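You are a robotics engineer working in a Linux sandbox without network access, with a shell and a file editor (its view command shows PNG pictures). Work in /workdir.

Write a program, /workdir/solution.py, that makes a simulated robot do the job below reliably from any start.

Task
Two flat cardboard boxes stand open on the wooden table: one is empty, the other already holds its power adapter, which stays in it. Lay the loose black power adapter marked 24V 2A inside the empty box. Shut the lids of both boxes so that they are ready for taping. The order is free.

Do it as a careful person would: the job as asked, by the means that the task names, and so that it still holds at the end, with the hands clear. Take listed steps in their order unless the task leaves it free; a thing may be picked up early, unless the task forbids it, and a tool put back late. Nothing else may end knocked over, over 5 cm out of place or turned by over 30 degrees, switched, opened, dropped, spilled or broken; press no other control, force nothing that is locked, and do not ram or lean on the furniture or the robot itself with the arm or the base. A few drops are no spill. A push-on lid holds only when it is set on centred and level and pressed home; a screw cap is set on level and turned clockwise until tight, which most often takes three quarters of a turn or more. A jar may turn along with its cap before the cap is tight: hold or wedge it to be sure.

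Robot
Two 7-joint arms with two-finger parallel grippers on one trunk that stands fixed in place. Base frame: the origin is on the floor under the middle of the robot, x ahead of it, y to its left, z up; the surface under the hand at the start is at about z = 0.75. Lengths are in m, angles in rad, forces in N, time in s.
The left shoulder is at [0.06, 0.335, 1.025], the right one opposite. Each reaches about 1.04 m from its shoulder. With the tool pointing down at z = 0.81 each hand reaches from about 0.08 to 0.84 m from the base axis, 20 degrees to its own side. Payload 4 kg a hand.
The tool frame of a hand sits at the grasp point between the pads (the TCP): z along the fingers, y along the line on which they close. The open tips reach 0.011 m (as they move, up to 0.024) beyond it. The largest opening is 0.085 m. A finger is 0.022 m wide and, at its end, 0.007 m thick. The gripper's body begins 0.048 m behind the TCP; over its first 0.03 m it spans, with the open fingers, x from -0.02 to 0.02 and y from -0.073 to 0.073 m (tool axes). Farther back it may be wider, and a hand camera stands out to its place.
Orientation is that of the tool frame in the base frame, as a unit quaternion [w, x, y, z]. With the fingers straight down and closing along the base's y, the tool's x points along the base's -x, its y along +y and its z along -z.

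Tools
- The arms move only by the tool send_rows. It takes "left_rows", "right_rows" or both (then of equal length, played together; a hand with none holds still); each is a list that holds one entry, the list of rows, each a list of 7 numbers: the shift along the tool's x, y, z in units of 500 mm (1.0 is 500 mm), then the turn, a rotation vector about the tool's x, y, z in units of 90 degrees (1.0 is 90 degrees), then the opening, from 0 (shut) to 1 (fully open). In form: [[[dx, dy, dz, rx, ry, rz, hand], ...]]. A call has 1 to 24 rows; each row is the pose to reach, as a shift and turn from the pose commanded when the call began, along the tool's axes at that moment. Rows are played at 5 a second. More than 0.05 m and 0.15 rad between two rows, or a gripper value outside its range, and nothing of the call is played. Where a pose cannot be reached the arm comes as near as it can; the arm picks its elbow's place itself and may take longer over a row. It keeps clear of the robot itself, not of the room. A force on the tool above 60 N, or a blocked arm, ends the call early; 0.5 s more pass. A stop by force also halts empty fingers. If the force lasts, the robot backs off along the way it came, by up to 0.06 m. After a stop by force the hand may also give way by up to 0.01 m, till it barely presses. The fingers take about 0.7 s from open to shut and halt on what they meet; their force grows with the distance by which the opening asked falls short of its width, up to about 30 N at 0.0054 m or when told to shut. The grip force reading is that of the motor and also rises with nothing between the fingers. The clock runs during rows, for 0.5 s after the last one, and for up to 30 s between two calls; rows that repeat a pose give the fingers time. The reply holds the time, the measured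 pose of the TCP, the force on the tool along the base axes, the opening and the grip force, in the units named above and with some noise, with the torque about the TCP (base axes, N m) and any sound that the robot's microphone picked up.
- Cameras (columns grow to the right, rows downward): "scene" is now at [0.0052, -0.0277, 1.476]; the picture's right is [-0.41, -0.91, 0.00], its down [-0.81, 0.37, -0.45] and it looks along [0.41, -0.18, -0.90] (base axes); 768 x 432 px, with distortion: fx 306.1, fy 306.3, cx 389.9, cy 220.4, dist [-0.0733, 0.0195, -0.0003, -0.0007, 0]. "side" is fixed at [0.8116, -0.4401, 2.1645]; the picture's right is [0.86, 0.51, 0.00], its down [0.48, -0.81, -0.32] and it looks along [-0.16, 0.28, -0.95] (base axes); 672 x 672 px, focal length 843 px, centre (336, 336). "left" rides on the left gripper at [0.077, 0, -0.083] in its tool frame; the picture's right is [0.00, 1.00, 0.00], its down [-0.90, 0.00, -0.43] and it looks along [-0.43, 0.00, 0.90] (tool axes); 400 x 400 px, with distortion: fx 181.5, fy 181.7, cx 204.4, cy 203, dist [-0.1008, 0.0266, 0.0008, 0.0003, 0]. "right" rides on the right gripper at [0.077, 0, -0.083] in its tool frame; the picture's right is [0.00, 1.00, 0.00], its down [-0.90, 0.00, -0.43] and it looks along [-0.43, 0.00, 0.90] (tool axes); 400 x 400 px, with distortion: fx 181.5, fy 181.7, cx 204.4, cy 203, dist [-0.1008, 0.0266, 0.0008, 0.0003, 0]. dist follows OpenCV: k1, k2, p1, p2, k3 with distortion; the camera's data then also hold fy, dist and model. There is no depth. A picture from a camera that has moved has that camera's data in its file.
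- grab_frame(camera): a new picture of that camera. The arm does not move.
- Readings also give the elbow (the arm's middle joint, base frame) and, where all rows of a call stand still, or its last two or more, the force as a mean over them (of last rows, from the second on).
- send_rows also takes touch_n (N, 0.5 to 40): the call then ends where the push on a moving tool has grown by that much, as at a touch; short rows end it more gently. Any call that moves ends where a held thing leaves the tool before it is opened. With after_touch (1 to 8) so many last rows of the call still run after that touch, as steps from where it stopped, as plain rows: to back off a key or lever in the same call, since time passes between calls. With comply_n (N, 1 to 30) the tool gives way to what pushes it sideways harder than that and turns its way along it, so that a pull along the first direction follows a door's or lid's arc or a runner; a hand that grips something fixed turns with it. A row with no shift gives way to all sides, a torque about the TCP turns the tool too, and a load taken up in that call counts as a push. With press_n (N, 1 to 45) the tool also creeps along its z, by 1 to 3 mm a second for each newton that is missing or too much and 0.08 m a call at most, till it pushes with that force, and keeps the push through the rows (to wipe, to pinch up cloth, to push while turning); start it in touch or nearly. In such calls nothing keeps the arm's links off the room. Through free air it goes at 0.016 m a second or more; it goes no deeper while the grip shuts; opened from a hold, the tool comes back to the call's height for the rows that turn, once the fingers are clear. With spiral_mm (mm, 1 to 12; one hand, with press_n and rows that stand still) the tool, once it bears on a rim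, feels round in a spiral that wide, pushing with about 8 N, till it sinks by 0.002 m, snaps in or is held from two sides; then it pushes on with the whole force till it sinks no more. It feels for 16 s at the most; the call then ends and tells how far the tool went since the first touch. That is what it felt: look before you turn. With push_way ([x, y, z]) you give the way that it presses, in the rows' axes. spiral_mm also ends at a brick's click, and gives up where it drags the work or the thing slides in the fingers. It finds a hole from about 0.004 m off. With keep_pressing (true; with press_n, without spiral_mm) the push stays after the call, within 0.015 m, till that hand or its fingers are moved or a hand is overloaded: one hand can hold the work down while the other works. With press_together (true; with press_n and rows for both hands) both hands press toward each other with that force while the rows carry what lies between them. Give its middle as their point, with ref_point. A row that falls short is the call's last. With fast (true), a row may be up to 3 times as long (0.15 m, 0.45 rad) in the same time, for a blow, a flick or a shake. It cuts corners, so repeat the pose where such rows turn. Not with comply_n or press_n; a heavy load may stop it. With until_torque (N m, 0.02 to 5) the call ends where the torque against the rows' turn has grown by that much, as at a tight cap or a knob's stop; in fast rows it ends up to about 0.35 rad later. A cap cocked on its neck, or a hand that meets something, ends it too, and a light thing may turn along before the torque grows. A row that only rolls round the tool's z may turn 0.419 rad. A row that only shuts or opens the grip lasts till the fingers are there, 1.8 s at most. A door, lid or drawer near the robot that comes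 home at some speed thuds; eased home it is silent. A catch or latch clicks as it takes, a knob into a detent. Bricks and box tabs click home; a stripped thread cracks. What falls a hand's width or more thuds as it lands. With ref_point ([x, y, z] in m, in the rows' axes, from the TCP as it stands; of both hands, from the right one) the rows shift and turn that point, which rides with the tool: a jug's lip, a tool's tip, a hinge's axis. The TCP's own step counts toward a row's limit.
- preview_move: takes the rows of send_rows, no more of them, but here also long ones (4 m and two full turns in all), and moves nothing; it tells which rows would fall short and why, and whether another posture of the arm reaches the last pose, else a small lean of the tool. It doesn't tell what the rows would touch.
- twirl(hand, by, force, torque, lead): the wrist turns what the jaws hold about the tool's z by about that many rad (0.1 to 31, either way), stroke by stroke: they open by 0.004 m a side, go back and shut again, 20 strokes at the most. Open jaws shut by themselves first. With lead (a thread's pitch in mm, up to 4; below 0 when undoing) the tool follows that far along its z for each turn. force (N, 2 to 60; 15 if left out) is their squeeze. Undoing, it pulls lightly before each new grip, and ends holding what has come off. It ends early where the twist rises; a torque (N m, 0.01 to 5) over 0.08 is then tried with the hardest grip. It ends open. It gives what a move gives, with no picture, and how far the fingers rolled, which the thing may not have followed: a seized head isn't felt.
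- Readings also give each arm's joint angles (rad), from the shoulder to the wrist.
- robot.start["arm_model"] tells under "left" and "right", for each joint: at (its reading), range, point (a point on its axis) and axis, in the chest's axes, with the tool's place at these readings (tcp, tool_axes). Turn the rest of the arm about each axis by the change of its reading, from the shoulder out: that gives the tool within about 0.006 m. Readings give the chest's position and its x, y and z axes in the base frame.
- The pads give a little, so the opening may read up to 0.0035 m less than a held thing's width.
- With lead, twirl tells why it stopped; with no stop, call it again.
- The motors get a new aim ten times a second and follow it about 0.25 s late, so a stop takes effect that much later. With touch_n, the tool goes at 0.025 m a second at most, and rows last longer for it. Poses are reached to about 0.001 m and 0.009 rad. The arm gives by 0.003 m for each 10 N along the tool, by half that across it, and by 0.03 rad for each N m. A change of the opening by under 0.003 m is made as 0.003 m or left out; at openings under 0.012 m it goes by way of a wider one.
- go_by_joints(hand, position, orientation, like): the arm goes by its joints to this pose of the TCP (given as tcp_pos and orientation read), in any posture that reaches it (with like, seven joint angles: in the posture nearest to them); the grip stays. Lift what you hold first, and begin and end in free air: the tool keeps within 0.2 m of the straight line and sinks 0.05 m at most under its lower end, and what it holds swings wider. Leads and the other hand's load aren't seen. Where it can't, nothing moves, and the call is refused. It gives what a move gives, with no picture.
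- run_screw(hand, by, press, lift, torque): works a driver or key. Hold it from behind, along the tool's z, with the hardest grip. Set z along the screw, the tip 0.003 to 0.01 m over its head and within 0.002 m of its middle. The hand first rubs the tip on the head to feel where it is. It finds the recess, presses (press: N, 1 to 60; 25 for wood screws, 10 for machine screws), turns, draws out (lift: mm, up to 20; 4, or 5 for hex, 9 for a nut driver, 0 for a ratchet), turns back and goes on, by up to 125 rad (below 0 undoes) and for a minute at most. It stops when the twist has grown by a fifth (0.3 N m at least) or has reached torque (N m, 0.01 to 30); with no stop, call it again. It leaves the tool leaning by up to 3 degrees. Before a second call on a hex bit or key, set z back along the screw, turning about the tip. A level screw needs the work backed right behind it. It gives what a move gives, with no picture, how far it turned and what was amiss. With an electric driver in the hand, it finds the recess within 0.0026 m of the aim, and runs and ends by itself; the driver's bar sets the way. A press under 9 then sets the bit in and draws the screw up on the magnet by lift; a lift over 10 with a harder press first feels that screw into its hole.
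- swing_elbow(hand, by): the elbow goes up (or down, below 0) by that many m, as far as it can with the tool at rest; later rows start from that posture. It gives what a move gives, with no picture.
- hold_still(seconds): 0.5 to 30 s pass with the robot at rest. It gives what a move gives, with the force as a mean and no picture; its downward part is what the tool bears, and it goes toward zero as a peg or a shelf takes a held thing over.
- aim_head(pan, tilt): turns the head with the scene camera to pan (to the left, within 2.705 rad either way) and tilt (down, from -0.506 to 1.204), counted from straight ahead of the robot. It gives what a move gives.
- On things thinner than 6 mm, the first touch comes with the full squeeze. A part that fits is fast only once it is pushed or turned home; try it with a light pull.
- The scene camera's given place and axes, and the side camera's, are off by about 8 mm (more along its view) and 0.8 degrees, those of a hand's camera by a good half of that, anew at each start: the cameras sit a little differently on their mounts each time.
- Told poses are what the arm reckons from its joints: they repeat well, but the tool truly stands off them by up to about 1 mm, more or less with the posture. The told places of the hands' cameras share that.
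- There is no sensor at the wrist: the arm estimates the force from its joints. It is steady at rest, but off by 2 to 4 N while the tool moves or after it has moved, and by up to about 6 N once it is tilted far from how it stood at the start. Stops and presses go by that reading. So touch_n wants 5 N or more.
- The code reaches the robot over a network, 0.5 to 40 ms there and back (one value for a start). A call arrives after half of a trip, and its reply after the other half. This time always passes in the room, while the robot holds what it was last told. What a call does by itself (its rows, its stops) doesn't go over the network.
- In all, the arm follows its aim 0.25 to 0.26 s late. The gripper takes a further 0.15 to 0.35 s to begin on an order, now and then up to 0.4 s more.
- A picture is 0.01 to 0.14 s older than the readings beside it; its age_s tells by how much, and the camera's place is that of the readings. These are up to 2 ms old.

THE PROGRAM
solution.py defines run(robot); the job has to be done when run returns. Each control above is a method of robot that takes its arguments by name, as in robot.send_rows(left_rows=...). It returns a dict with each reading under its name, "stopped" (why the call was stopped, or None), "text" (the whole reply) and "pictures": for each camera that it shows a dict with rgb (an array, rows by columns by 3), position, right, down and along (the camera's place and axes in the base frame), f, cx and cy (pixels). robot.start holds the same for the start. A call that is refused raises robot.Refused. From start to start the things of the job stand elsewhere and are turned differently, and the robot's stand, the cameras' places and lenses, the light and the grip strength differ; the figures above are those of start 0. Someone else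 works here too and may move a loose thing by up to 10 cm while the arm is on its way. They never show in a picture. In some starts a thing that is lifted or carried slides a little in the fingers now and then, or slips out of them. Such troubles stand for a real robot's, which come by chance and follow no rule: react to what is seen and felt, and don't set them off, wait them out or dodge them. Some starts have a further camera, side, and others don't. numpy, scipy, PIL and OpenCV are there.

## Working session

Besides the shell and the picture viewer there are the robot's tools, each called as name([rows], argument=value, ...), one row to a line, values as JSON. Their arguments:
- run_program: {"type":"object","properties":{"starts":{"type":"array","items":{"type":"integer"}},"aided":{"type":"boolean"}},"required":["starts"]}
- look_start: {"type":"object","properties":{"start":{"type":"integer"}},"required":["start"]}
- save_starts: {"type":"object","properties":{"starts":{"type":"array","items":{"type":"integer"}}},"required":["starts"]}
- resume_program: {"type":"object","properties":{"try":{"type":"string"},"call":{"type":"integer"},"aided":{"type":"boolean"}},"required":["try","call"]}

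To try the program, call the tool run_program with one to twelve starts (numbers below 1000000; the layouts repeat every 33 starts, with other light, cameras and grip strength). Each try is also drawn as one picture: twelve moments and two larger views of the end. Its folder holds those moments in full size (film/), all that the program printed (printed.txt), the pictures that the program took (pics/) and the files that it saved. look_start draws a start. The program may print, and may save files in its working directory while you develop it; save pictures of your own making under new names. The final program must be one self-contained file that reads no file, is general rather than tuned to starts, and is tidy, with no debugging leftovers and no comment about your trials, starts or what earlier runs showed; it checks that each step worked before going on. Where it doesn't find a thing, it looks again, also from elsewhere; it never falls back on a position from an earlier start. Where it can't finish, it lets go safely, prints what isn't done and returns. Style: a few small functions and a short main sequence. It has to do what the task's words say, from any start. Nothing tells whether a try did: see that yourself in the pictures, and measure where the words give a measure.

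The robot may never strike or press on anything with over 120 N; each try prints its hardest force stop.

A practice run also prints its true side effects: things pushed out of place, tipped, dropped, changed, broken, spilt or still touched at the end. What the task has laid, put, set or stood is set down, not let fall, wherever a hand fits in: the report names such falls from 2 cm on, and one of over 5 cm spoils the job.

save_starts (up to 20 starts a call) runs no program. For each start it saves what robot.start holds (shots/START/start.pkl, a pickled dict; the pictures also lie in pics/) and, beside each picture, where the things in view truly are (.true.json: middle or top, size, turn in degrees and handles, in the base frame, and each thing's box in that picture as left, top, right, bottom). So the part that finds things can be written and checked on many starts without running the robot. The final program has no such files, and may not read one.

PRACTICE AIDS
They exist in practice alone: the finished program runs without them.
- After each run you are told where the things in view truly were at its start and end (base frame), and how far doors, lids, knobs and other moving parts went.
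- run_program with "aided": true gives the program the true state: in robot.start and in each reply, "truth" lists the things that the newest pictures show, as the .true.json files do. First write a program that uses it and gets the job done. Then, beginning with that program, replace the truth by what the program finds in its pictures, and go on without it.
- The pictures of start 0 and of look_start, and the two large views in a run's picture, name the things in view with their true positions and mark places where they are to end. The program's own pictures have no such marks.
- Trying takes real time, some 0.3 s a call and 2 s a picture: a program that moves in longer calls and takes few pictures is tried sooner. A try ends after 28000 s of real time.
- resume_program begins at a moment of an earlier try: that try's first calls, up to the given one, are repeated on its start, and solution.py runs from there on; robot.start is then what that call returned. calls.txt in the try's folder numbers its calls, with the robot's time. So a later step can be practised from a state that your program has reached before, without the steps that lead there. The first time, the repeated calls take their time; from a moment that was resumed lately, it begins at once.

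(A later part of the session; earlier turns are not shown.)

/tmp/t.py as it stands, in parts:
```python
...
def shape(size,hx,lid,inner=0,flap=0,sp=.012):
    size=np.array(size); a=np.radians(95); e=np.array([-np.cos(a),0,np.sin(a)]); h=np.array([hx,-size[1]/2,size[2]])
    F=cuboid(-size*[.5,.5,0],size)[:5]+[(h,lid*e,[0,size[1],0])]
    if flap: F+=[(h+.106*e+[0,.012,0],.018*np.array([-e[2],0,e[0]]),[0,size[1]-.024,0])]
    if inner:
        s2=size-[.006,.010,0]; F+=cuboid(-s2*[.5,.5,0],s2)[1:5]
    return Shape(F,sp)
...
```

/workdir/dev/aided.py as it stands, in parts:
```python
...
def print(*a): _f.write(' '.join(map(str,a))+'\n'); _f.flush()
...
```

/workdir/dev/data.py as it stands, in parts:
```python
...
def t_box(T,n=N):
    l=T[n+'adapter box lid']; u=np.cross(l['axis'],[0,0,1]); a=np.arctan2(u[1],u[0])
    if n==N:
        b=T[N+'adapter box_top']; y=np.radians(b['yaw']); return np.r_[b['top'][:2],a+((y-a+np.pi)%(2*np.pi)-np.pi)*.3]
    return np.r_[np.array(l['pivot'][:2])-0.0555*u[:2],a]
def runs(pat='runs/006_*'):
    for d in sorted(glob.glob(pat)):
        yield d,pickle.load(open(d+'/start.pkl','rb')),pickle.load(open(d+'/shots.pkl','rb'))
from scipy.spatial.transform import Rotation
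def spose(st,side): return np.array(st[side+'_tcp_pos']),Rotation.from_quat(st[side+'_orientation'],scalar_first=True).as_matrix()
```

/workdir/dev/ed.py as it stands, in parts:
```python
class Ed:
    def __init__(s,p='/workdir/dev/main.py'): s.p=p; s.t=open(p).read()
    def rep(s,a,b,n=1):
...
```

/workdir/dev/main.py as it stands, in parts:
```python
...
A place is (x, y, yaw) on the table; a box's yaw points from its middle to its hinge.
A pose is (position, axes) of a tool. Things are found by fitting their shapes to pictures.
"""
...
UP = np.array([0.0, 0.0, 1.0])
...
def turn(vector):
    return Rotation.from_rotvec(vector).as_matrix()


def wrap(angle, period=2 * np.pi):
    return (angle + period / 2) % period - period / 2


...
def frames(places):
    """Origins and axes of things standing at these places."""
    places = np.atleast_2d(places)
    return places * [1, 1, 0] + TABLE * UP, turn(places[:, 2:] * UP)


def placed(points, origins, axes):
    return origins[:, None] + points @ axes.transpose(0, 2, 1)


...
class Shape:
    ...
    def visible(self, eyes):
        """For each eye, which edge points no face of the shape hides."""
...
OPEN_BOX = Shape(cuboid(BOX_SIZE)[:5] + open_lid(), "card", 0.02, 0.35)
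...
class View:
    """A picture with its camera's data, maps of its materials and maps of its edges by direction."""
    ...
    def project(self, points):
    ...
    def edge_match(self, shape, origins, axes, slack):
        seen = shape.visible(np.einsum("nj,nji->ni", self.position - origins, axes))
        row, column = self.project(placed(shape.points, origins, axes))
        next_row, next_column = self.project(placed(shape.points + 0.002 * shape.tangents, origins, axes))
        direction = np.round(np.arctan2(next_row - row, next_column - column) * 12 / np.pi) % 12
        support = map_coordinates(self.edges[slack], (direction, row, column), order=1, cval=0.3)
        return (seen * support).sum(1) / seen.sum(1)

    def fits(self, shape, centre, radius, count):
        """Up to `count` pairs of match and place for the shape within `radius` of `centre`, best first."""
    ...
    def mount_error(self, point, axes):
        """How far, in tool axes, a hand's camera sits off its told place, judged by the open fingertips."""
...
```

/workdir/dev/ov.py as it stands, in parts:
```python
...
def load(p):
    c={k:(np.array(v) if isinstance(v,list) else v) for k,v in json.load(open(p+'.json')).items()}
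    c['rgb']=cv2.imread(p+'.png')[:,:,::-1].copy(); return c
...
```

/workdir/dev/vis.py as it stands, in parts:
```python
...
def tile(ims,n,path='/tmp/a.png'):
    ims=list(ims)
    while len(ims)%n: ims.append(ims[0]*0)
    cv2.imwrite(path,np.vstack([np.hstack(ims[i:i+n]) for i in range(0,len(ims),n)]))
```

run_program(starts=[4,6,9], aided=true)

```text
start 4: the program ran to its end; ended at 699 s after 281 calls; force stops 0; side effects: none; picture: runs/008_start4/film.png
truly, at the start (base frame, m): twenty-four volt two amp power adapter middle [0.667, -0.244, 0.765], turned -86.0 degrees; twenty-four volt two amp adapter box top [0.463, 0.077, 0.753], turned -5.0 degrees; twenty-four volt two amp adapter box lid middle [0.523, 0.071, 0.857], turned to 95.0 degrees (shut 0.0, open 170.0); gashed adapter box lid middle [0.883, 0.085, 0.857], turned to 95.0 degrees (shut 0.0, open 170.0); twenty-four volt two amp adapter box middle [0.463, 0.077, 0.774], turned -5.0 degrees; packing tape roll middle [0.549, 0.361, 0.81], turned -89.0 degrees
truly, at the end (base frame, m): twenty-four volt two amp power adapter middle [0.662, -0.238, 0.765], turned -82.0 degrees; twenty-four volt two amp adapter box top [0.463, 0.077, 0.753], turned -5.0 degrees; twenty-four volt two amp adapter box lid middle [0.523, 0.071, 0.857], turned to 95.0 degrees (shut 0.0, open 170.0); gashed adapter box lid middle [0.883, 0.085, 0.857], turned to 95.0 degrees (shut 0.0, open 170.0); packing tape roll middle [0.549, 0.361, 0.81], turned -89.0 degrees
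truly, parts that move: twenty-four volt two amp adapter box lid turns from 0 (shut) to 170 (open) degrees: 95 at the start, 95 to 95 on the way, 95 at the end; gashed adapter box lid turns from 0 (shut) to 170 (open) degrees: 95 at the start, 95 to 95 on the way, 95 at the end; free end of the full spare tape roll turns from -10 (shut) to 178 (open) degrees: 0 at the start, 0 to 0 on the way, 0 at the end; flat adapter box lid turns from 0 (shut) to 170 (open) degrees: -0 at the start, -0 to -0 on the way, -0 at the end; long box lid turns from 0 (shut) to 170 (open) degrees: -0 at the start, -0 to -0 on the way, -0 at the end; small carton back long flap turns from 0 (shut) to 170 (open) degrees: 0 at the start, 0 to 0 on the way, 0 at the end; small flat box lid turns from 0 (shut) to 170 (open) degrees: -0 at the start, -0 to -0 on the way, -0 at the end; small carton front long flap turns from 0 (shut) to 170 (open) degrees: -0 at the start, -0 to -0 on the way, -0 at the end
Not done: lay the adapter in the empty box, shut that box, shut the other box (the adapter could not be laid in the box).

start 6: the program ran to its end; ended at 261 s after 109 calls; force stops 0; side effects: none; picture: runs/008_start6/film.png
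truly, at the start (base frame, m): twenty-four volt two amp power adapter middle [0.467, -0.205, 0.765], turned 129.0 degrees; twenty-four volt two amp adapter box top [0.624, -0.004, 0.753], turned 158.0 degrees; twenty-four volt two amp adapter box lid middle [0.568, 0.018, 0.857], turned to 95.0 degrees (shut 0.0, open 170.0); gashed adapter box lid middle [0.883, 0.035, 0.857], turned to 95.0 degrees (shut 0.0, open 170.0); packing tape roll middle [0.55, 0.311, 0.81], turned -89.0 degrees; twenty-four volt two amp adapter box middle [0.624, -0.004, 0.774], turned 158.0 degrees
truly, at the end (base frame, m): twenty-four volt two amp power adapter middle [0.625, -0.007, 0.768], turned -111.0 degrees; twenty-four volt two amp adapter box top [0.624, -0.004, 0.753], turned 158.0 degrees; twenty-four volt two amp adapter box lid middle [0.628, -0.005, 0.798], turned to -0.0 degrees (shut 0.0, open 170.0); gashed adapter box lid middle [0.886, 0.099, 0.798], turned to -0.0 degrees (shut 0.0, open 170.0); free end of the full spare tape roll middle [0.374, 0.739, 0.984], turned to 0.0 degrees (shut -10.0, open 178.0); packing tape roll middle [0.55, 0.311, 0.81], turned -89.0 degrees; full spare tape roll middle [0.36, 0.8, 0.984], turned -90.0 degrees
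truly, parts that move: twenty-four volt two amp adapter box lid turns from 0 (shut) to 170 (open) degrees: 95 at the start, -0 to 95 on the way, -0 at the end; gashed adapter box lid turns from 0 (shut) to 170 (open) degrees: 95 at the start, -0 to 95 on the way, -0 at the end; free end of the full spare tape roll turns from -10 (shut) to 178 (open) degrees: 0 at the start, 0 to 0 on the way, 0 at the end; flat adapter box lid turns from 0 (shut) to 170 (open) degrees: -0 at the start, -0 to -0 on the way, -0 at the end; long box lid turns from 0 (shut) to 170 (open) degrees: -0 at the start, -0 to -0 on the way, -0 at the end; small carton back long flap turns from 0 (shut) to 170 (open) degrees: 0 at the start, 0 to 0 on the way, 0 at the end; small flat box lid turns from 0 (shut) to 170 (open) degrees: -0 at the start, -0 to -0 on the way, -0 at the end; small carton front long flap turns from 0 (shut) to 170 (open) degrees: -0 at the start, -0 to -0 on the way, -0 at the end
Done: the adapter is in its box and both lids are shut.

start 9: the program ran to its end; ended at 477 s after 181 calls; force stops 0; side effects: none; picture: runs/008_start9/film.png
truly, at the start (base frame, m): twenty-four volt two amp power adapter middle [0.619, -0.262, 0.765], turned -114.0 degrees; twenty-four volt two amp adapter box top [0.502, 0.117, 0.753], turned -165.0 degrees; twenty-four volt two amp adapter box lid middle [0.444, 0.102, 0.857], turned to 95.0 degrees (shut 0.0, open 170.0); gashed adapter box lid middle [0.883, 0.135, 0.857], turned to 95.0 degrees (shut 0.0, open 170.0); twenty-four volt two amp adapter box middle [0.502, 0.117, 0.774], turned -165.0 degrees; packing tape roll middle [0.55, 0.411, 0.81], turned -89.0 degrees
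truly, at the end (base frame, m): twenty-four volt two amp power adapter middle [0.597, -0.141, 0.765], turned -99.0 degrees; twenty-four volt two amp adapter box top [0.502, 0.117, 0.753], turned -165.0 degrees; twenty-four volt two amp adapter box lid middle [0.444, 0.102, 0.857], turned to 95.0 degrees (shut 0.0, open 170.0); gashed adapter box lid middle [0.883, 0.135, 0.857], turned to 95.0 degrees (shut 0.0, open 170.0); packing tape roll middle [0.55, 0.411, 0.81], turned -89.0 degrees
truly, parts that move: twenty-four volt two amp adapter box lid turns from 0 (shut) to 170 (open) degrees: 95 at the start, 95 to 95 on the way, 95 at the end; gashed adapter box lid turns from 0 (shut) to 170 (open) degrees: 95 at the start, 95 to 95 on the way, 95 at the end; flat adapter box lid turns from 0 (shut) to 170 (open) degrees: -0 at the start, -0 to -0 on the way, -0 at the end; long box lid turns from 0 (shut) to 170 (open) degrees: -0 at the start, -0 to -0 on the way, -0 at the end; small flat box lid turns from 0 (shut) to 170 (open) degrees: -0 at the start, -0 to -0 on the way, -0 at the end; small carton back long flap turns from 0 (shut) to 170 (open) degrees: 0 at the start, 0 to 0 on the way, 0 at the end
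Not done: lay the adapter in the empty box, shut that box, shut the other box (the adapter could not be laid in the box).
```

```bash
cd /workdir; cut -c1-220 runs/008_start4/log.txt | sed -n '1,75p'; echo; grep -c STOP runs/008*/log.txt; grep -A12 '> lay_in_box' runs/008_start9/log.txt | cut -c1-220 | head -40
```

```text
> find_boxes .
  t6.2 l [0.362 0.33  1.124] q7 0.8 F[0.8, -0.1, -0.4] gap 0.0851  | ad [0.667, -0.244, 0.765] -86.0 0 box [0.463, 0.077] -5.0 lids 95.0 95.0  
  t8.7 l [0.34  0.385 1.145] q7 0.0 F[2.7, -0.6, -1.5] gap 0.0851  | ad [0.667, -0.244, 0.765] -86.0 0 box [0.463, 0.077] -5.0 lids 95.0 95.0  
  t14.0 r [ 0.34  -0.392  1.145] q7 -0.1 F[-0.7, 0.1, -2.5] gap 0.0851  | ad [0.667, -0.244, 0.765] -86.0 0 box [0.463, 0.077] -5.0 lids 95.0 95.0  
  t14.9 r [ 0.34  -0.384  1.145] q7 0.0 F[-0.3, -2.0, -0.8] gap 0.0851  | ad [0.667, -0.244, 0.765] -86.0 0 box [0.463, 0.077] -5.0 lids 95.0 95.0  
   fit 0 OPEN_BOX ((0.503,[0.459 0.081 6.199]),(0.445,[0.882 0.153 4.705]))
  t20.5 l [0.433 0.097 1.02 ] q7 -0.2 F[1.4, 1.1, -0.1] gap 0.0851  | ad [0.667, -0.244, 0.765] -86.0 0 box [0.463, 0.077] -5.0 lids 95.0 95.0  
   fit 1 OPEN_BOX ((0.553,[0.464 0.078 6.191]),(0.405,[ 0.463  0.069 -0.098]))
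   fit 1 ADAPTER ()
  t24.6 l [0.792 0.173 1.012] q7 -0.1 F[0.6, 2.7, 0.7] gap 0.0851  | ad [0.667, -0.244, 0.765] -86.0 0 box [0.463, 0.077] -5.0 lids 95.0 95.0  
   fit 2 OPEN_BOX ((0.463,[0.888 0.148 4.675]),(0.329,[0.894 0.148 4.646]))
   fit 2 ADAPTER ((0.737,[0.89  0.145 0.026]),(0.737,[0.89  0.145 3.168]))
< find_boxes ([0.464 0.078 6.191],[0.888 0.148 4.675])
> find_adapter . [0.888 0.148 4.675] ()
  t29.5 l [0.339 0.384 1.144] q7 0.1 F[2.1, 1.7, -0.3] gap 0.0851  | ad [0.667, -0.244, 0.765] -86.0 0 box [0.463, 0.077] -5.0 lids 95.0 95.0  
   fit 3 ADAPTER ((0.627,[ 0.668 -0.238  4.784]),(0.627,[ 0.668 -0.238  1.642]))
  t34.2 r [ 0.638 -0.243  1.018] q7 -0.1 F[-3.4, 0.0, -1.3] gap 0.0851  | ad [0.667, -0.244, 0.765] -86.0 0 box [0.463, 0.077] -5.0 lids 95.0 95.0  
   fit 4 ADAPTER ((0.851,[ 0.667 -0.245  4.791]),(0.851,[ 0.667 -0.245  1.649]))
< find_adapter [ 0.667 -0.245  4.791]
> lies_in [ 0.667 -0.245  4.791] [0.464 0.078 6.191]
< lies_in False
> choose_hold . [ 0.667 -0.245  4.791] [0.464 0.078 6.191] [0.888 0.148 4.675]
< choose_hold (right,0.000,True)
> pick right [ 0.667 -0.245  7.933] 0.000
  t38.7 r [ 0.666 -0.245  0.981] q7 1.3 F[-0.4, 0.2, -2.2] gap 0.0851  | ad [0.667, -0.244, 0.765] -86.0 0 box [0.463, 0.077] -5.0 lids 95.0 95.0  
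  t43.6 r [ 0.667 -0.245  0.872] q7 1.3 F[-1.3, 0.4, -1.0] gap 0.0851 10 | ad [0.667, -0.244, 0.765] -86.0 0 box [0.463, 0.077] -5.0 lids 95.0 95.0  
   fit 5 ADAPTER ((0.825,[ 0.668 -0.245  1.638]),(0.825,[ 0.668 -0.245  4.78 ]))
  t48.5 r [ 0.668 -0.244  0.782] q7 1.2 F[0.3, 0.8, 0.4] gap 0.0851 8 | ad [0.667, -0.244, 0.765] -86.0 0 box [0.463, 0.077] -5.0 lids 95.0 95.0  
   fit 6 ADAPTER ((0.662,[ 0.667 -0.245  4.772]),(0.662,[ 0.667 -0.245  1.631]))
  t51.2 r [ 0.668 -0.244  0.782] q7 1.2 F[-0.4, 0.3, 0.3] gap 0.0519  | ad [0.668, -0.244, 0.765] -86.0 0 box [0.463, 0.077] -5.0 lids 95.0 95.0  
< pick None
> lay_in_box right [0.464 0.078 6.191] [0.888 0.148 4.675] 0.000
  t55.5 r [0.378 0.027 1.019] q7 0.4 F[-0.3, -0.4, -3.4] gap 0.0519  | ad [0.379, 0.027, 1.002] -95.0 0 box [0.463, 0.077] -5.0 lids 95.0 95.0  
   fit 7 OPEN_BOX ((0.324,[0.466 0.074 6.187]),(0.151,[0.513 0.067 3.973]))
   fit 7 BOX_BODY ((0.430,[0.51 0.11 1.49]),(0.430,[0.51  0.11  4.631]))
< lay_in_box [0.51  0.11  4.631]
> lay_in_box right [0.51  0.11  4.631] [0.888 0.148 4.675] 0.000
  t59.7 r [0.454 0.191 1.019] q7 -1.0 F[-0.1, -0.8, -1.7] gap 0.0519  | ad [0.455, 0.191, 1.003] 175.0 1 box [0.463, 0.077] -5.0 lids 95.0 95.0  
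   fit 8 OPEN_BOX ((0.422,[ 0.462  0.078 -0.101]),(0.218,[0.461 0.063 6.18 ]))
   fit 8 BOX_BODY ((0.258,[0.476 0.075 3.038]),(0.258,[0.476 0.075 6.18 ]))
< lay_in_box [0.51  0.11  4.631]
> lay_in_box right [0.51  0.11  4.631] [0.888 0.148 4.675] 0.000
  t61.2 r [0.454 0.192 1.02 ] q7 -1.0 F[0.2, -0.6, -3.0] gap 0.0519  | ad [0.455, 0.192, 1.003] 176.0 1 box [0.463, 0.077] -5.0 lids 95.0 95.0  
   fit 9 OPEN_BOX ((0.419,[0.462 0.076 6.176]),(0.129,[0.436 0.069 1.468]))
   fit 9 BOX_BODY ((0.274,[0.476 0.074 6.173]),(0.274,[0.476 0.074 3.031]))
< lay_in_box [0.51  0.11  4.631]
> lay_on_table right [ 0.667 -0.245  7.933] 0.000
  t65.5 r [ 0.667 -0.246  0.979] q7 1.3 F[-1.3, -0.9, -1.8] gap 0.0519  | ad [0.667, -0.245, 0.963] -86.0 0 box [0.463, 0.077] -5.0 lids 95.0 95.0  
  t70.0 r [ 0.667 -0.244  0.882] q7 1.3 F[0.8, -0.9, -2.4] gap 0.0519 10 | ad [0.667, -0.244, 0.865] -86.0 0 box [0.463, 0.077] -5.0 lids 95.0 95.0  
  t74.8 r [ 0.667 -0.245  0.782] q7 1.2 F[-0.2, -1.3, -1.2] gap 0.0519 8 | ad [0.667, -0.245, 0.766] -86.0 0 box [0.463, 0.077] -5.0 lids 95.0 95.0  
  t76.7 r [ 0.667 -0.245  0.782] q7 1.2 F[0.0, -1.1, 0.0] gap 0.0583  | ad [0.667, -0.245, 0.765] -86.0 0 box [0.463, 0.077] -5.0 lids 95.0 95.0  
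  t79.2 r [ 0.666 -0.245  0.882] q7 1.3 F[-0.2, 2.0, -1.7] gap 0.0583  | ad [0.667, -0.245, 0.765] -86.0 0 box [0.463, 0.077] -5.0 lids 95.0 95.0  
< lay_on_table None
> find_adapter . [0.888 0.148 4.675] ([ 0.666 -0.245  0.882])
  t83.5 r [ 0.636 -0.249  1.02 ] q7 -0.1 F[0.5, -1.1, -1.8] gap 0.0851  | ad [0.667, -0.245, 0.765] -86.0 0 box [0.463, 0.077] -5.0 lids 95.0 95.0  
   fit 10 ADAPTER ((0.841,[ 0.667 -0.245  1.642]),(0.841,[ 0.667 -0.245  4.784]))
< find_adapter [ 0.667 -0.245  1.642]
> lies_in [ 0.667 -0.245  1.642] [0.51  0.11  4.631]
< lies_in False
> choose_hold . [ 0.667 -0.245  1.642] [0.51  0.11  4.631] [0.888 0.148 4.675]
< choose_hold (right,0.000,True)
> pick right [ 0.667 -0.245  1.642] 0.000
  t87.2 r [ 0.667 -0.246  0.979] q7 1.3 F[-0.5, -2.1, -0.3] gap 0.0851  | ad [0.667, -0.245, 0.765] -86.0 0 box [0.463, 0.077] -5.0 lids 95.0 95.0  
  t92.1 r [ 0.666 -0.245  0.872] q7 1.3 F[1.3, -2.8, -0.8] gap 0.0851 10 | ad [0.667, -0.245, 0.765] -86.0 0 box [0.463, 0.077] -5.0 lids 95.0 95.0  
   fit 11 ADAPTER ((0.820,[ 0.668 -0.245  4.787]),(0.820,[ 0.668 -0.245  1.646]))
  t96.8 r [ 0.668 -0.246  0.782] q7 1.2 F[-1.5, -0.2, 0.2] gap 0.0851 8 | ad [0.667, -0.245, 0.765] -86.0 0 box [0.463, 0.077] -5.0 lids 95.0 95.0  
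   fit 12 ADAPTER ((0.675,[ 0.667 -0.246  1.639]),(0.675,[ 0.667 -0.246  4.78 ]))
  t99.4 r [ 0.668 -0.246  0.783] q7 1.2 F[-1.6, 0.1, 0.9] gap 0.0519  | ad [0.667, -0.245, 0.765] -86.0 0 box [0.463, 0.077] -5.0 lids 95.0 95.0  
< pick None
> lay_in_box right [0.51  0.11  4.631] [0.888 0.148 4.675] 0.000
  t104.2 r [0.453 0.193 1.017] q7 -1.0 F[2.2, -1.3, -1.5] gap 0.0519  | ad [0.456, 0.193, 1.0] 176.0 1 box [0.463, 0.077] -5.0 lids 95.0 95.0  
   fit 13 OPEN_BOX ((0.411,[ 0.462  0.076 -0.109]),(0.116,[0.438 0.07  1.464]))
   fit 13 BOX_BODY ((0.278,[0.477 0.074 6.172]),(0.278,[0.477 0.074 3.031]))
< lay_in_box [0.51  0.11  4.631]
> lay_in_box right [0.51  0.11  4.631] [0.888 0.148 4.675] 0.000

runs/008_start4/log.txt:0
runs/008_start6/log.txt:6
runs/008_start9/log.txt:12
> lay_in_box right [0.503 0.116 3.397] [0.887 0.195 4.675] 0.000
  t69.2 r [ 0.588 -0.153  0.998] q7 1.1 F[0.1, -1.4, 1.4] gap 0.0231  | ad [0.588, -0.2, 0.765] -98.0 0 box [0.502, 0.117] -165.0 lids 95.0 95.0 thud STOP stopped in row 12 (right hand): the held thing left the tool; the
< lay_in_box [0.503 0.116 3.397]
> find_adapter . [0.887 0.195 4.675] ([ 0.588 -0.153  0.998])
  t73.6 r [ 0.559 -0.164  1.02 ] q7 -0.0 F[-1.2, -1.1, -0.2] gap 0.0851  | ad [0.588, -0.2, 0.765] -98.0 0 box [0.502, 0.117] -165.0 lids 95.0 95.0  
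   fit 11 ADAPTER ((0.825,[ 0.589 -0.199  4.624]),(0.825,[ 0.589 -0.199  1.482]))
< find_adapter [ 0.589 -0.199  4.624]
> lies_in [ 0.589 -0.199  4.624] [0.503 0.116 3.397]
< lies_in False
> choose_hold . [ 0.589 -0.199  4.624] [0.503 0.116 3.397] [0.887 0.195 4.675]
< choose_hold (right,0.000,True)
> pick right [ 0.589 -0.199  7.765] 0.000
  t77.3 r [ 0.589 -0.198  0.98 ] q7 1.1 F[0.8, -0.2, 0.2] gap 0.0851  | ad [0.588, -0.2, 0.765] -98.0 0 box [0.502, 0.117] -165.0 lids 95.0 95.0  
--
> lay_in_box right [0.503 0.116 3.397] [0.887 0.195 4.675] 0.000
  t92.2 r [ 0.588 -0.093  0.995] q7 1.1 F[0.5, 0.0, -0.5] gap 0.022  | ad [0.596, -0.139, 0.765] -95.0 0 box [0.502, 0.117] -165.0 lids 95.0 95.0 thud STOP stopped in row 9 (right hand): the held thing left the tool; the
< lay_in_box [0.503 0.116 3.397]
> find_adapter . [0.887 0.195 4.675] ([ 0.588 -0.093  0.995])
  t96.6 r [ 0.56  -0.105  1.02 ] q7 -0.0 F[-1.1, -1.2, -2.4] gap 0.0847  | ad [0.596, -0.139, 0.765] -95.0 0 box [0.502, 0.117] -165.0 lids 95.0 95.0  
   fit 15 ADAPTER ((0.831,[ 0.597 -0.138  4.63 ]),(0.831,[ 0.597 -0.138  1.488]))
< find_adapter [ 0.597 -0.138  4.63 ]
> lies_in [ 0.597 -0.138  4.63 ] [0.503 0.116 3.397]
< lies_in False
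> choose_hold . [ 0.597 -0.138  4.63 ] [0.503 0.116 3.397] [0.887 0.195 4.675]
< choose_hold (left,0.000,True)
  t100.3 r [ 0.338 -0.384  1.146] q7 -0.0 F[-1.4, -0.9, 0.1] gap 0.0847  | ad [0.596, -0.139, 0.765] -95.0 0 box [0.502, 0.117] -165.0 lids 95.0 95.0  
> pick left [ 0.597 -0.138  4.63 ] 0.000
--
> lay_in_box left [0.503 0.116 3.397] [0.887 0.195 4.675] 0.000
  t122.4 l [0.564 0.194 1.02 ] q7 1.3 F[-1.1, -0.5, -1.8] gap 0.0519  | ad [0.563, 0.195, 1.003] -75.0 0 box [0.502, 0.117] -165.0 lids 95.0 95.0  
   fit 18 OPEN_BOX ((0.359,[0.501 0.117 3.402]),(0.254,[0.387 0.086 0.261]))
   fit 18 BOX_BODY ((0.317,[0.501 0.116 3.398]),(0.317,[0.501 0.116 0.257]))
< lay_in_box [0.503 0.116 3.397]
> lay_in_box left [0.503 0.116 3.397] [0.887 0.195 4.675] 0.000
  t124.2 l [0.566 0.194 1.02 ] q7 1.3 F[-1.3, -0.4, -1.5] gap 0.0519  | ad [0.565, 0.195, 0.996] -75.0 0 box [0.502, 0.117] -165.0 lids 95.0 95.0  
   fit 19 OPEN_BOX ((0.352,[0.501 0.116 3.403]),(0.257,[0.387 0.087 0.253]))
   fit 19 BOX_BODY ((0.320,[0.502 0.116 3.391]),(0.320,[0.502 0.116 0.25 ]))
< lay_in_box [0.503 0.116 3.397]
> lay_in_box left [0.503 0.116 3.397] [0.887 0.195 4.675] 0.000
  t126.1 l [0.564 0.195 1.021] q7 1.3 F[-1.4, -0.8, -2.2] gap 0.0519  | ad [0.564, 0.196, 0.997] -76.0 0 box [0.502, 0.117] -165.0 lids 95.0 95.0  
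```

```bash
cd /workdir; cat > dev/show.py <<'E'
import sys,pickle; sys.path.insert(0,'/workdir/dev')
import main; from main import *
from vis import tile
def pic(s,maps=False,label=''):
    v=View(s['pic']); v.position=s.get('position',v.position)
    im=(255*(s['pic']['rgb'][:,:,::-1]/255.)**.7).astype(np.uint8).copy()
    if maps: m=v.materials; im=(255*np.dstack([m['black'],m['card'],m['wood']*.6])).astype(np.uint8)
    for (name,(sc,pl)),col in zip(s['fits'],[(0,255,0),(255,0,255),(0,255,255),(255,255,0)]):
        sh=getattr(main,name); o,R=frames(pl); seen=sh.visible(((v.position-o[0])@R[0])[None])[0]
        for r,c in zip(*v.project(placed(sh.points[seen],o,R)[0])):
            if abs(r)+abs(c)<3000: cv2.circle(im,(int(c+.5),int(r+.5)),1,col,-1)
        label+=f' {name[:4]}{sc:.2f}'
    if s['cam']=='scene': im=cv2.resize(im[:,130:640],(400,400))
    cv2.putText(im,label,(5,392),0,.5,(255,255,255)); return im
if __name__=='__main__':
    ims=[]
    for a in sys.argv[1:]:
        d,_,idx=a.partition(':'); S=pickle.load(open('/workdir/runs/'+d+'/shots.pkl','rb'))
        for i in (idx.split(',') if idx else map(str,range(len(S)))): ims.append(pic(S[int(i.strip('m'))],'m' in i,d[9:]+':'+i))
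    tile(ims,4)
E
python - <<'E'
import pickle
for k in(4,6,9):
    S=pickle.load(open(f'runs/008_start{k}/shots.pkl','rb'))
    print(k,[i for i,s in enumerate(S) if s['cam']!='scene' and .04<s['reply'][s['cam']+'_finger_gap']<.06][:12])
E
python dev/show.py 008_start4:7,7m,8,8m 008_start9:18,18m 008_start6:7,7m; grep -v '^[<>] lies\|fit.*ADAPTER' runs/008_start6/log.txt | cut -c1-230 | tail -52; grep STOP runs/008_start[69]/log.txt | cut -c1-150
```

```text
4 [7, 8, 9, 13, 14, 15, 19, 20, 21, 25, 26, 27]
6 [19, 20, 21, 28]
9 [18, 19, 20, 24, 25, 26, 30, 31, 32, 52, 53, 54]
  t193.4 r [ 0.628 -0.009  0.8  ] q7 0.5 F[0.4, -2.0, -0.4] gap 0.0583  | ad [0.625, -0.007, 0.768] -111.0 0 box [0.624, -0.004] 158.0 lids 95.0 95.0  
  t197.7 r [ 0.634 -0.012  0.955] q7 0.6 F[0.7, -1.7, 0.1] gap 0.0583  | ad [0.625, -0.007, 0.768] -111.0 0 box [0.624, -0.004] 158.0 lids 95.0 95.0  
< lay_in_box [ 0.622 -0.008  2.774]
> find_adapter . [0.887 0.098 4.667] ([ 0.634 -0.012  0.955])
  t199.9 r [ 0.608 -0.028  1.02 ] q7 -0.2 F[-0.5, -1.0, 1.7] gap 0.0853  | ad [0.625, -0.007, 0.768] -111.0 0 box [0.624, -0.004] 158.0 lids 95.0 95.0  
< find_adapter [ 0.622 -0.006  4.352]
> inspect_box . [ 0.622 -0.008  2.774]
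  t201.7 r [ 0.596 -0.023  1.02 ] q7 -0.2 F[0.0, -2.0, 0.6] gap 0.0853  | ad [0.625, -0.007, 0.768] -111.0 0 box [0.624, -0.004] 158.0 lids 95.0 95.0  
   fit 30 OPEN_BOX ((0.562,[ 0.621 -0.004  2.77 ]),(0.223,[6.030e-01 3.000e-03 5.897e+00]))
   fit 30 BOX_BODY ((0.612,[ 0.622 -0.004  2.766]),(0.612,[ 6.220e-01 -4.000e-03  5.908e+00]))
< inspect_box (right,[ 0.622 -0.004  2.766],True)
> shut . [ 0.622 -0.004  2.766] ([0.887 0.098 4.667])
> inspect_box . [ 0.622 -0.004  2.766]
  t203.8 r [ 0.596 -0.02   1.019] q7 -0.2 F[-0.3, -1.6, 0.9] gap 0.0853  | ad [0.625, -0.007, 0.768] -111.0 0 box [0.624, -0.004] 158.0 lids 95.0 95.0  
   fit 31 OPEN_BOX ((0.557,[ 0.621 -0.004  2.77 ]),(0.228,[6.020e-01 3.000e-03 5.897e+00]))
   fit 31 BOX_BODY ((0.608,[ 0.622 -0.005  2.766]),(0.608,[ 6.220e-01 -5.000e-03  5.908e+00]))
< inspect_box (right,[ 0.622 -0.005  2.766],True)
> push_lid_home right [ 0.622 -0.005  2.766] 12 ([0.887 0.098 4.667])
  t207.2 r [0.515 0.038 0.981] q7 -0.4 F[0.2, -1.1, 1.3] gap 0.0  | ad [0.625, -0.007, 0.768] -111.0 0 box [0.624, -0.004] 158.0 lids 95.0 95.0  
  t210.9 r [0.515 0.037 0.905] q7 -0.4 F[-0.2, -0.6, 1.9] gap 0.0 10 | ad [0.625, -0.007, 0.768] -111.0 0 box [0.624, -0.004] 158.0 lids 95.0 95.0  
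  t216.3 r [0.612 0.    0.895] q7 -0.2 F[-1.3, 0.1, 1.9] gap 0.0 12 | ad [0.625, -0.007, 0.768] -111.0 0 box [0.624, -0.004] 158.0 lids 52.8 95.0  
  t221.8 r [ 0.658 -0.02   0.823] q7 -0.1 F[-1.4, -1.7, 2.6] gap 0.0 12 | ad [0.625, -0.007, 0.768] -111.0 0 box [0.624, -0.004] 158.0 lids -0.0 95.0 click STOP stopped in row 24 (right hand): the force on the tool changed by as m
  t222.7 r [ 0.658 -0.019  0.873] q7 -0.1 F[0.3, -2.3, 2.3] gap 0.0  | ad [0.625, -0.007, 0.768] -111.0 0 box [0.624, -0.004] 158.0 lids -0.0 95.0  
< push_lid_home True
> inspect_box . [ 0.622 -0.005  2.766]
  t224.7 r [ 0.596 -0.02   1.02 ] q7 -0.2 F[-0.1, -1.8, 1.0] gap 0.0847  | ad [0.625, -0.007, 0.768] -111.0 0 box [0.624, -0.004] 158.0 lids -0.0 95.0  
   fit 32 OPEN_BOX ((0.024,[ 0.623 -0.005  2.762]))
   fit 32 BOX_BODY ((0.705,[ 0.622 -0.004  2.766]),(0.705,[ 6.220e-01 -4.000e-03  5.908e+00]))
< inspect_box (right,[ 0.622 -0.004  2.766],False)
< shut None
> shut . [0.887 0.098 4.667] ()
> inspect_box . [0.887 0.098 4.667]
  t229.0 r [ 0.34  -0.385  1.146] q7 0.1 F[-0.3, -1.3, 1.5] gap 0.0847  | ad [0.625, -0.007, 0.768] -111.0 0 box [0.624, -0.004] 158.0 lids -0.0 95.0  
  t233.3 l [0.792 0.124 1.008] q7 -0.0 F[2.5, -0.6, 0.3] gap 0.0853  | ad [0.625, -0.007, 0.768] -111.0 0 box [0.624, -0.004] 158.0 lids -0.0 95.0  
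   fit 33 OPEN_BOX ((0.491,[0.887 0.098 4.675]),(0.297,[0.896 0.103 4.591]))
   fit 33 BOX_BODY ((0.491,[0.888 0.112 1.578]),(0.491,[0.888 0.112 4.72 ]))
< inspect_box (left,[0.888 0.112 4.72 ],True)
> push_lid_home left [0.888 0.112 4.72 ] 12 ()
  t237.7 l [ 0.882 -0.     0.979] q7 -0.1 F[3.4, -2.2, -1.1] gap 0.0  | ad [0.625, -0.007, 0.768] -111.0 0 box [0.624, -0.004] 158.0 lids -0.0 95.0  
  t241.5 l [ 0.882 -0.     0.903] q7 -0.1 F[3.3, -2.7, -1.0] gap 0.0 10 | ad [0.625, -0.007, 0.768] -111.0 0 box [0.624, -0.004] 158.0 lids -0.0 95.0  
  t247.0 l [0.882 0.104 0.893] q7 0.0 F[4.0, -1.4, -0.3] gap 0.0 12 | ad [0.625, -0.007, 0.768] -111.0 0 box [0.624, -0.004] 158.0 lids -0.0 44.0  
  t252.5 l [0.884 0.151 0.825] q7 0.1 F[2.6, -0.6, 1.4] gap 0.0 12 | ad [0.625, -0.007, 0.768] -111.0 0 box [0.624, -0.004] 158.0 lids -0.0 -0.0 click STOP stopped in row 24 (left hand): the force on the tool changed by as much as
  t253.4 l [0.883 0.151 0.874] q7 0.1 F[2.6, -1.0, -1.8] gap 0.0  | ad [0.625, -0.007, 0.768] -111.0 0 box [0.624, -0.004] 158.0 lids -0.0 -0.0  
< push_lid_home True
> inspect_box . [0.888 0.112 4.72 ]
  t255.7 l [0.793 0.137 1.009] q7 -0.0 F[3.4, -0.8, -0.1] gap 0.0853  | ad [0.625, -0.007, 0.768] -111.0 0 box [0.624, -0.004] 158.0 lids -0.0 -0.0  
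   fit 34 OPEN_BOX ((0.149,[0.888 0.213 4.675]),(0.141,[0.887 0.095 1.526]))
   fit 34 BOX_BODY ((0.565,[0.887 0.095 1.533]),(0.565,[0.887 0.095 4.675]))
< inspect_box (left,[0.887 0.095 4.675],False)
< shut None
  t260.8 l [0.34  0.385 1.145] q7 0.0 F[2.0, -1.2, 0.0] gap 0.0853  | ad [0.625, -0.007, 0.768] -111.0 0 box [0.624, -0.004] 158.0 lids -0.0 -0.0  
cpu 19.213882371
runs/008_start6/log.txt:  t54.1 r [ 0.505 -0.183  0.987] q7 -1.0 F[0.3, -1.2, 0.5] gap 0.0299  | ad [0.493, -0.19, 0.765] 143.0 0 box [0.624, -0.004] 
runs/008_start6/log.txt:  t76.4 r [ 0.54  -0.164  0.99 ] q7 -0.8 F[-1.2, -1.1, 0.7] gap 0.0325  | ad [0.529, -0.172, 0.765] 162.0 0 box [0.624, -0.004
runs/008_start6/log.txt:  t96.3 r [ 0.529 -0.17   0.962] q7 -0.9 F[0.0, -0.1, 1.3] gap 0.0313  | ad [0.529, -0.171, 0.765] 162.0 0 box [0.624, -0.004]
runs/008_start6/log.txt:  t191.6 r [ 0.628 -0.009  0.8  ] q7 0.5 F[0.9, -1.9, -1.4] gap 0.0519 8 | ad [0.625, -0.007, 0.772] -111.0 7 box [0.624, -0.0
runs/008_start6/log.txt:  t221.8 r [ 0.658 -0.02   0.823] q7 -0.1 F[-1.4, -1.7, 2.6] gap 0.0 12 | ad [0.625, -0.007, 0.768] -111.0 0 box [0.624, -0.00
runs/008_start6/log.txt:  t252.5 l [0.884 0.151 0.825] q7 0.1 F[2.6, -0.6, 1.4] gap 0.0 12 | ad [0.625, -0.007, 0.768] -111.0 0 box [0.624, -0.004] 15
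runs/008_start9/log.txt:  t69.2 r [ 0.588 -0.153  0.998] q7 1.1 F[0.1, -1.4, 1.4] gap 0.0231  | ad [0.588, -0.2, 0.765] -98.0 0 box [0.502, 0.117] -16
runs/008_start9/log.txt:  t92.2 r [ 0.588 -0.093  0.995] q7 1.1 F[0.5, 0.0, -0.5] gap 0.022  | ad [0.596, -0.139, 0.765] -95.0 0 box [0.502, 0.117] -1
runs/008_start9/log.txt:  t133.4 l [ 0.597 -0.138  0.907] q7 1.1 F[-1.2, 0.6, 0.0] gap 0.0103 10 | ad [0.601, -0.139, 0.765] -102.0 0 box [0.502, 0.11
runs/008_start9/log.txt:  t183.2 r [ 0.602 -0.139  0.787] q7 0.9 F[-0.2, -2.4, 0.7] gap 0.0519 8 | ad [0.602, -0.139, 0.766] -102.0 0 box [0.502, 0.11
runs/008_start9/log.txt:  t231.1 r [ 0.602 -0.14   0.798] q7 0.9 F[-1.0, -0.5, -0.2] gap 0.0519 8 | ad [0.602, -0.14, 0.766] -100.0 0 box [0.502, 0.11
runs/008_start9/log.txt:  t255.8 r [ 0.602 -0.14   0.932] q7 0.9 F[-0.2, -1.5, 0.2] gap 0.0147  | ad [0.593, -0.139, 0.765] -100.0 0 box [0.502, 0.117
runs/008_start9/log.txt:  t277.6 l [ 0.595 -0.139  0.805] q7 1.1 F[-1.1, 0.6, 1.3] gap 0.0 8 | ad [0.594, -0.139, 0.765] -100.0 0 box [0.502, 0.117] -
runs/008_start9/log.txt:  t305.3 l [ 0.594 -0.139  0.805] q7 1.1 F[-1.2, 1.1, 2.1] gap 0.0 8 | ad [0.594, -0.14, 0.765] -100.0 0 box [0.502, 0.117] -1
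runs/008_start9/log.txt:  t333.1 l [ 0.594 -0.139  0.805] q7 1.1 F[-1.4, 1.4, 2.3] gap 0.0 8 | ad [0.594, -0.14, 0.765] -100.0 0 box [0.502, 0.117] -1
runs/008_start9/log.txt:  t360.8 l [ 0.594 -0.138  0.805] q7 1.1 F[-1.1, 1.4, 1.2] gap 0.0 8 | ad [0.594, -0.14, 0.765] -100.0 0 box [0.502, 0.117] -1
runs/008_start9/log.txt:  t388.9 l [ 0.594 -0.14   0.805] q7 1.1 F[-1.2, 1.2, 1.3] gap 0.0 8 | ad [0.595, -0.141, 0.765] -100.0 0 box [0.502, 0.117] -
runs/008_start9/log.txt:  t416.9 l [ 0.596 -0.141  0.805] q7 1.1 F[-1.9, 0.5, 1.0] gap 0.0 8 | ad [0.596, -0.142, 0.765] -100.0 0 box [0.502, 0.117] -
```

View /tmp/a.png

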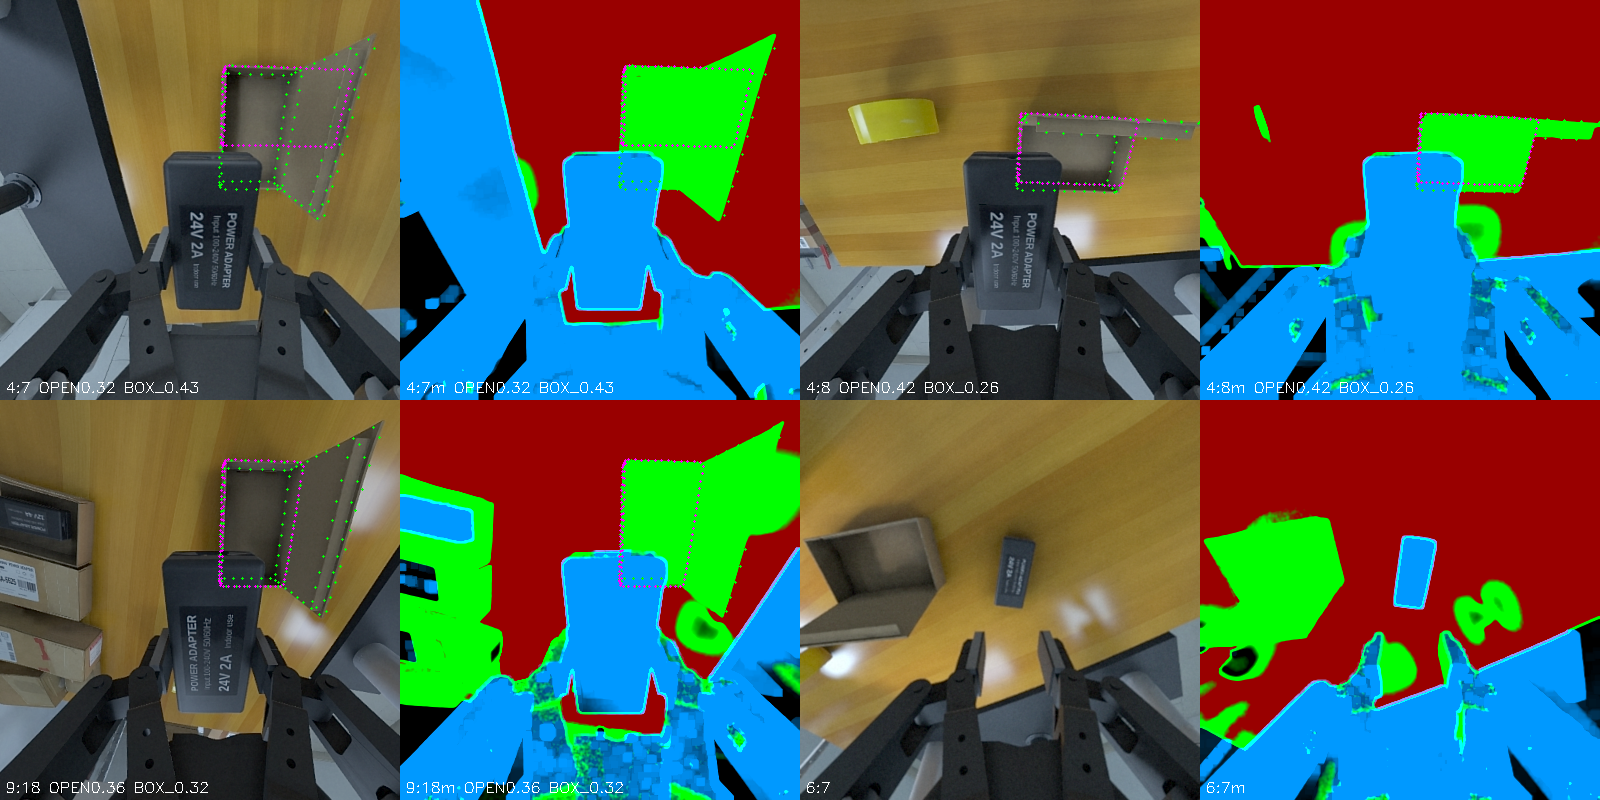

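```bash
cd /workdir; cat > /tmp/mk.py <<'E'
import sys,time; sys.path.insert(0,'dev')
from main import *; from data import *
D=[]
for d,st,S in runs():
  off={s:[View(st['pictures'][s]).mount_error(*spose(st,s))] for s in('left','right')}
  for s in S:
    if s['tag'] in('box','open t','open g','adapter'): off[s['cam']].append(View(s['pic']).mount_error(*s['pose']))
    if s['tag'] not in('box','open t','open g','shut t','shut g','loaded'): continue
    D.append((s['tag'],d,s['pic'],s['pic']['position']+s['pose'][1]@np.median(off[s['cam']],0),t_box(s['truth'],'gashed ' if s['tag'][-2:]==' g' else N)))
for k,I in((4,[7,8]),(6,[19,28]),(9,[18,24])):
    S=pickle.load(open(f'runs/008_start{k}/shots.pkl','rb'))
    for i in I: D.append(('new',k,S[i]['pic'],S[i]['position'],t_box(S[i]['truth'])))
pickle.dump(D,open('/tmp/D.pkl','wb'))
E
python /tmp/mk.py
cat > /tmp/s.py <<'E'
import sys,time; sys.path.insert(0,'dev')
from main import *; from data import *
D=pickle.load(open('/tmp/D.pkl','rb'))
P={}
def edge_match(self, shape, origins, axes, slack):
    seen = shape.visible(np.einsum("nj,nji->ni", self.position - origins, axes))*shape.w
    row, column = self.project(placed(shape.points, origins, axes))
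    next_row, next_column = self.project(placed(shape.points + 0.002 * shape.tangents, origins, axes))
    direction = np.round(np.arctan2(next_row - row, next_column - column) * 12 / np.pi) % 12
    support = map_coordinates(self.edges[slack], (direction, row, column), order=1, cval=0.3)
    return (seen * support).sum(1) / seen.sum(1)
View.edge_match=edge_match
for dil,neutral,rim,floor in eval(sys.argv[1]):
  z=OPEN_BOX.points[:,2]; OPEN_BOX.w=np.where(abs(z-.047)<1e-4,rim,np.where(z<.046,floor,1))
  R={}
  for tag,d,pic,pos,b in D:
    v=View(pic); v.position=pos; k=v.materials['black']
    v.materials['card']=cv2.dilate(v.materials['card'],np.ones((dil,dil)))
    if neutral: k=cv2.dilate(k,np.ones((3,3))); v.edges=[e*(1-k)+neutral*k for e in v.edges]
    F=v.fits(OPEN_BOX,b+.003,.12,5); good=(-1,0,0,0); bad=-1
    for sc,p in F[::-1]:
        e=(p-b)[:2]@turn(b[2]*UP)[:2,:2]*1e3; a=np.degrees(wrap(p[2]-b[2]))
        if np.hypot(*e)<15 and abs(a)<6 and tag[:4]!='shut': good=(sc,*e,a)
        else: bad=sc
    R.setdefault(tag,[]).append((*good,bad))
  print(dil,neutral,rim,floor)
  for t,r in R.items():
    r=np.array(r); print('   ',t,f'bad {r[:,4].max():.2f}', '' if t[:4]=='shut' else f'min {r[:,0].min():.2f} marg {(r[:,0]-r[:,4]).min():.2f} cross {r[:,1].mean():.1f}+-{r[:,1].std():.1f} max {abs(r[:,1:4]).max(0).round(1)}',flush=True)
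E
python /tmp/s.py '[(1,0,1,1),(5,0,1,1),(5,.5,1,1)]' > /tmp/o1 & python /tmp/s.py '[(5,.5,2,.5),(5,0,2,.5),(5,.5,3,1)]' > /tmp/o2; wait; cat /tmp/o1 /tmp/o2
```

```text
1 0 1 1
    box bad 0.33 min 0.45 marg 0.19 cross 0.2+-1.9 max [4.1 3.1 0.6]
    loaded bad 0.22 min 0.18 marg 0.04 cross 0.2+-1.5 max [3.2 4.8 0.8]
    open t bad 0.35 min 0.47 marg 0.25 cross 0.5+-1.5 max [3.2 2.5 0.7]
    shut t bad 0.08 
    open g bad 0.33 min 0.46 marg 0.19 cross -2.9+-1.4 max [5.4 2.3 0.8]
    shut g bad 0.21 
    new bad 0.25 min 0.32 marg 0.10 cross 1.2+-1.6 max [3.5 4.8 1.1]
5 0 1 1
    box bad 0.34 min 0.47 marg 0.20 cross -0.2+-1.9 max [4.2 3.1 1. ]
    loaded bad 0.26 min 0.21 marg 0.10 cross -0.6+-1.9 max [3.7 5.1 1.3]
    open t bad 0.42 min 0.50 marg 0.19 cross 0.3+-1.9 max [3.7 3.5 0.8]
    shut t bad 0.19 
    open g bad 0.37 min 0.48 marg 0.18 cross -2.9+-1.5 max [5.4 2.5 0.8]
    shut g bad 0.33 
    new bad 0.27 min 0.34 marg 0.10 cross 0.2+-1.1 max [1.8 3.5 0.7]
5 0.5 1 1
    box bad 0.34 min 0.47 marg 0.20 cross -0.2+-1.9 max [4.2 3.1 1. ]
    loaded bad 0.29 min 0.31 marg 0.07 cross -0.7+-1.6 max [3.7 4.  1.3]
    open t bad 0.42 min 0.50 marg 0.19 cross 0.3+-1.9 max [3.7 3.5 0.8]
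    shut t bad 0.19 
    open g bad 0.39 min 0.48 marg 0.14 cross -2.8+-1.4 max [5.3 2.5 0.8]
    shut g bad 0.36 
    new bad 0.32 min 0.41 marg 0.09 cross 0.3+-1.0 max [1.5 4.7 0.7]
5 0.5 2 0.5
    box bad 0.41 min 0.52 marg 0.16 cross -0.3+-1.8 max [3.9 3.9 0.8]
    loaded bad 0.34 min 0.32 marg 0.05 cross -0.9+-1.9 max [4.6 3.1 0.7]
    open t bad 0.44 min 0.55 marg 0.21 cross -0.0+-1.4 max [3.1 2.  0.8]
    shut t bad 0.30 
    open g bad 0.43 min 0.49 marg 0.11 cross -3.1+-1.5 max [5.7 2.5 0.8]
    shut g bad 0.41 
    new bad 0.33 min 0.43 marg 0.11 cross -0.3+-0.8 max [1.7 4.3 0.9]
5 0 2 0.5
    box bad 0.41 min 0.52 marg 0.16 cross -0.3+-1.8 max [3.9 3.9 0.8]
    loaded bad 0.33 min 0.22 marg 0.02 cross -1.0+-1.9 max [4.6 5.  1. ]
    open t bad 0.44 min 0.55 marg 0.20 cross -0.1+-1.5 max [3.3 2.1 0.7]
    shut t bad 0.30 
    open g bad 0.41 min 0.50 marg 0.15 cross -3.2+-1.5 max [5.7 2.2 0.8]
    shut g bad 0.40 
    new bad 0.28 min 0.36 marg 0.07 cross -0.4+-0.9 max [1.7 4.1 0.9]
5 0.5 3 1
    box bad 0.44 min 0.51 marg 0.14 cross -0.9+-1.7 max [4.4 2.2 1.2]
    loaded bad 0.36 min 0.31 marg 0.04 cross -1.5+-1.6 max [4.6 3.2 0.6]
    open t bad 0.41 min 0.55 marg 0.21 cross -0.4+-1.5 max [3.5 2.3 1. ]
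    shut t bad 0.33 
    open g bad 0.46 min 0.50 marg 0.09 cross -3.4+-1.4 max [6.  2.5 0.8]
    shut g bad 0.44 
    new bad 0.35 min 0.43 marg 0.08 cross -0.4+-0.9 max [2.  4.3 0.7]
```

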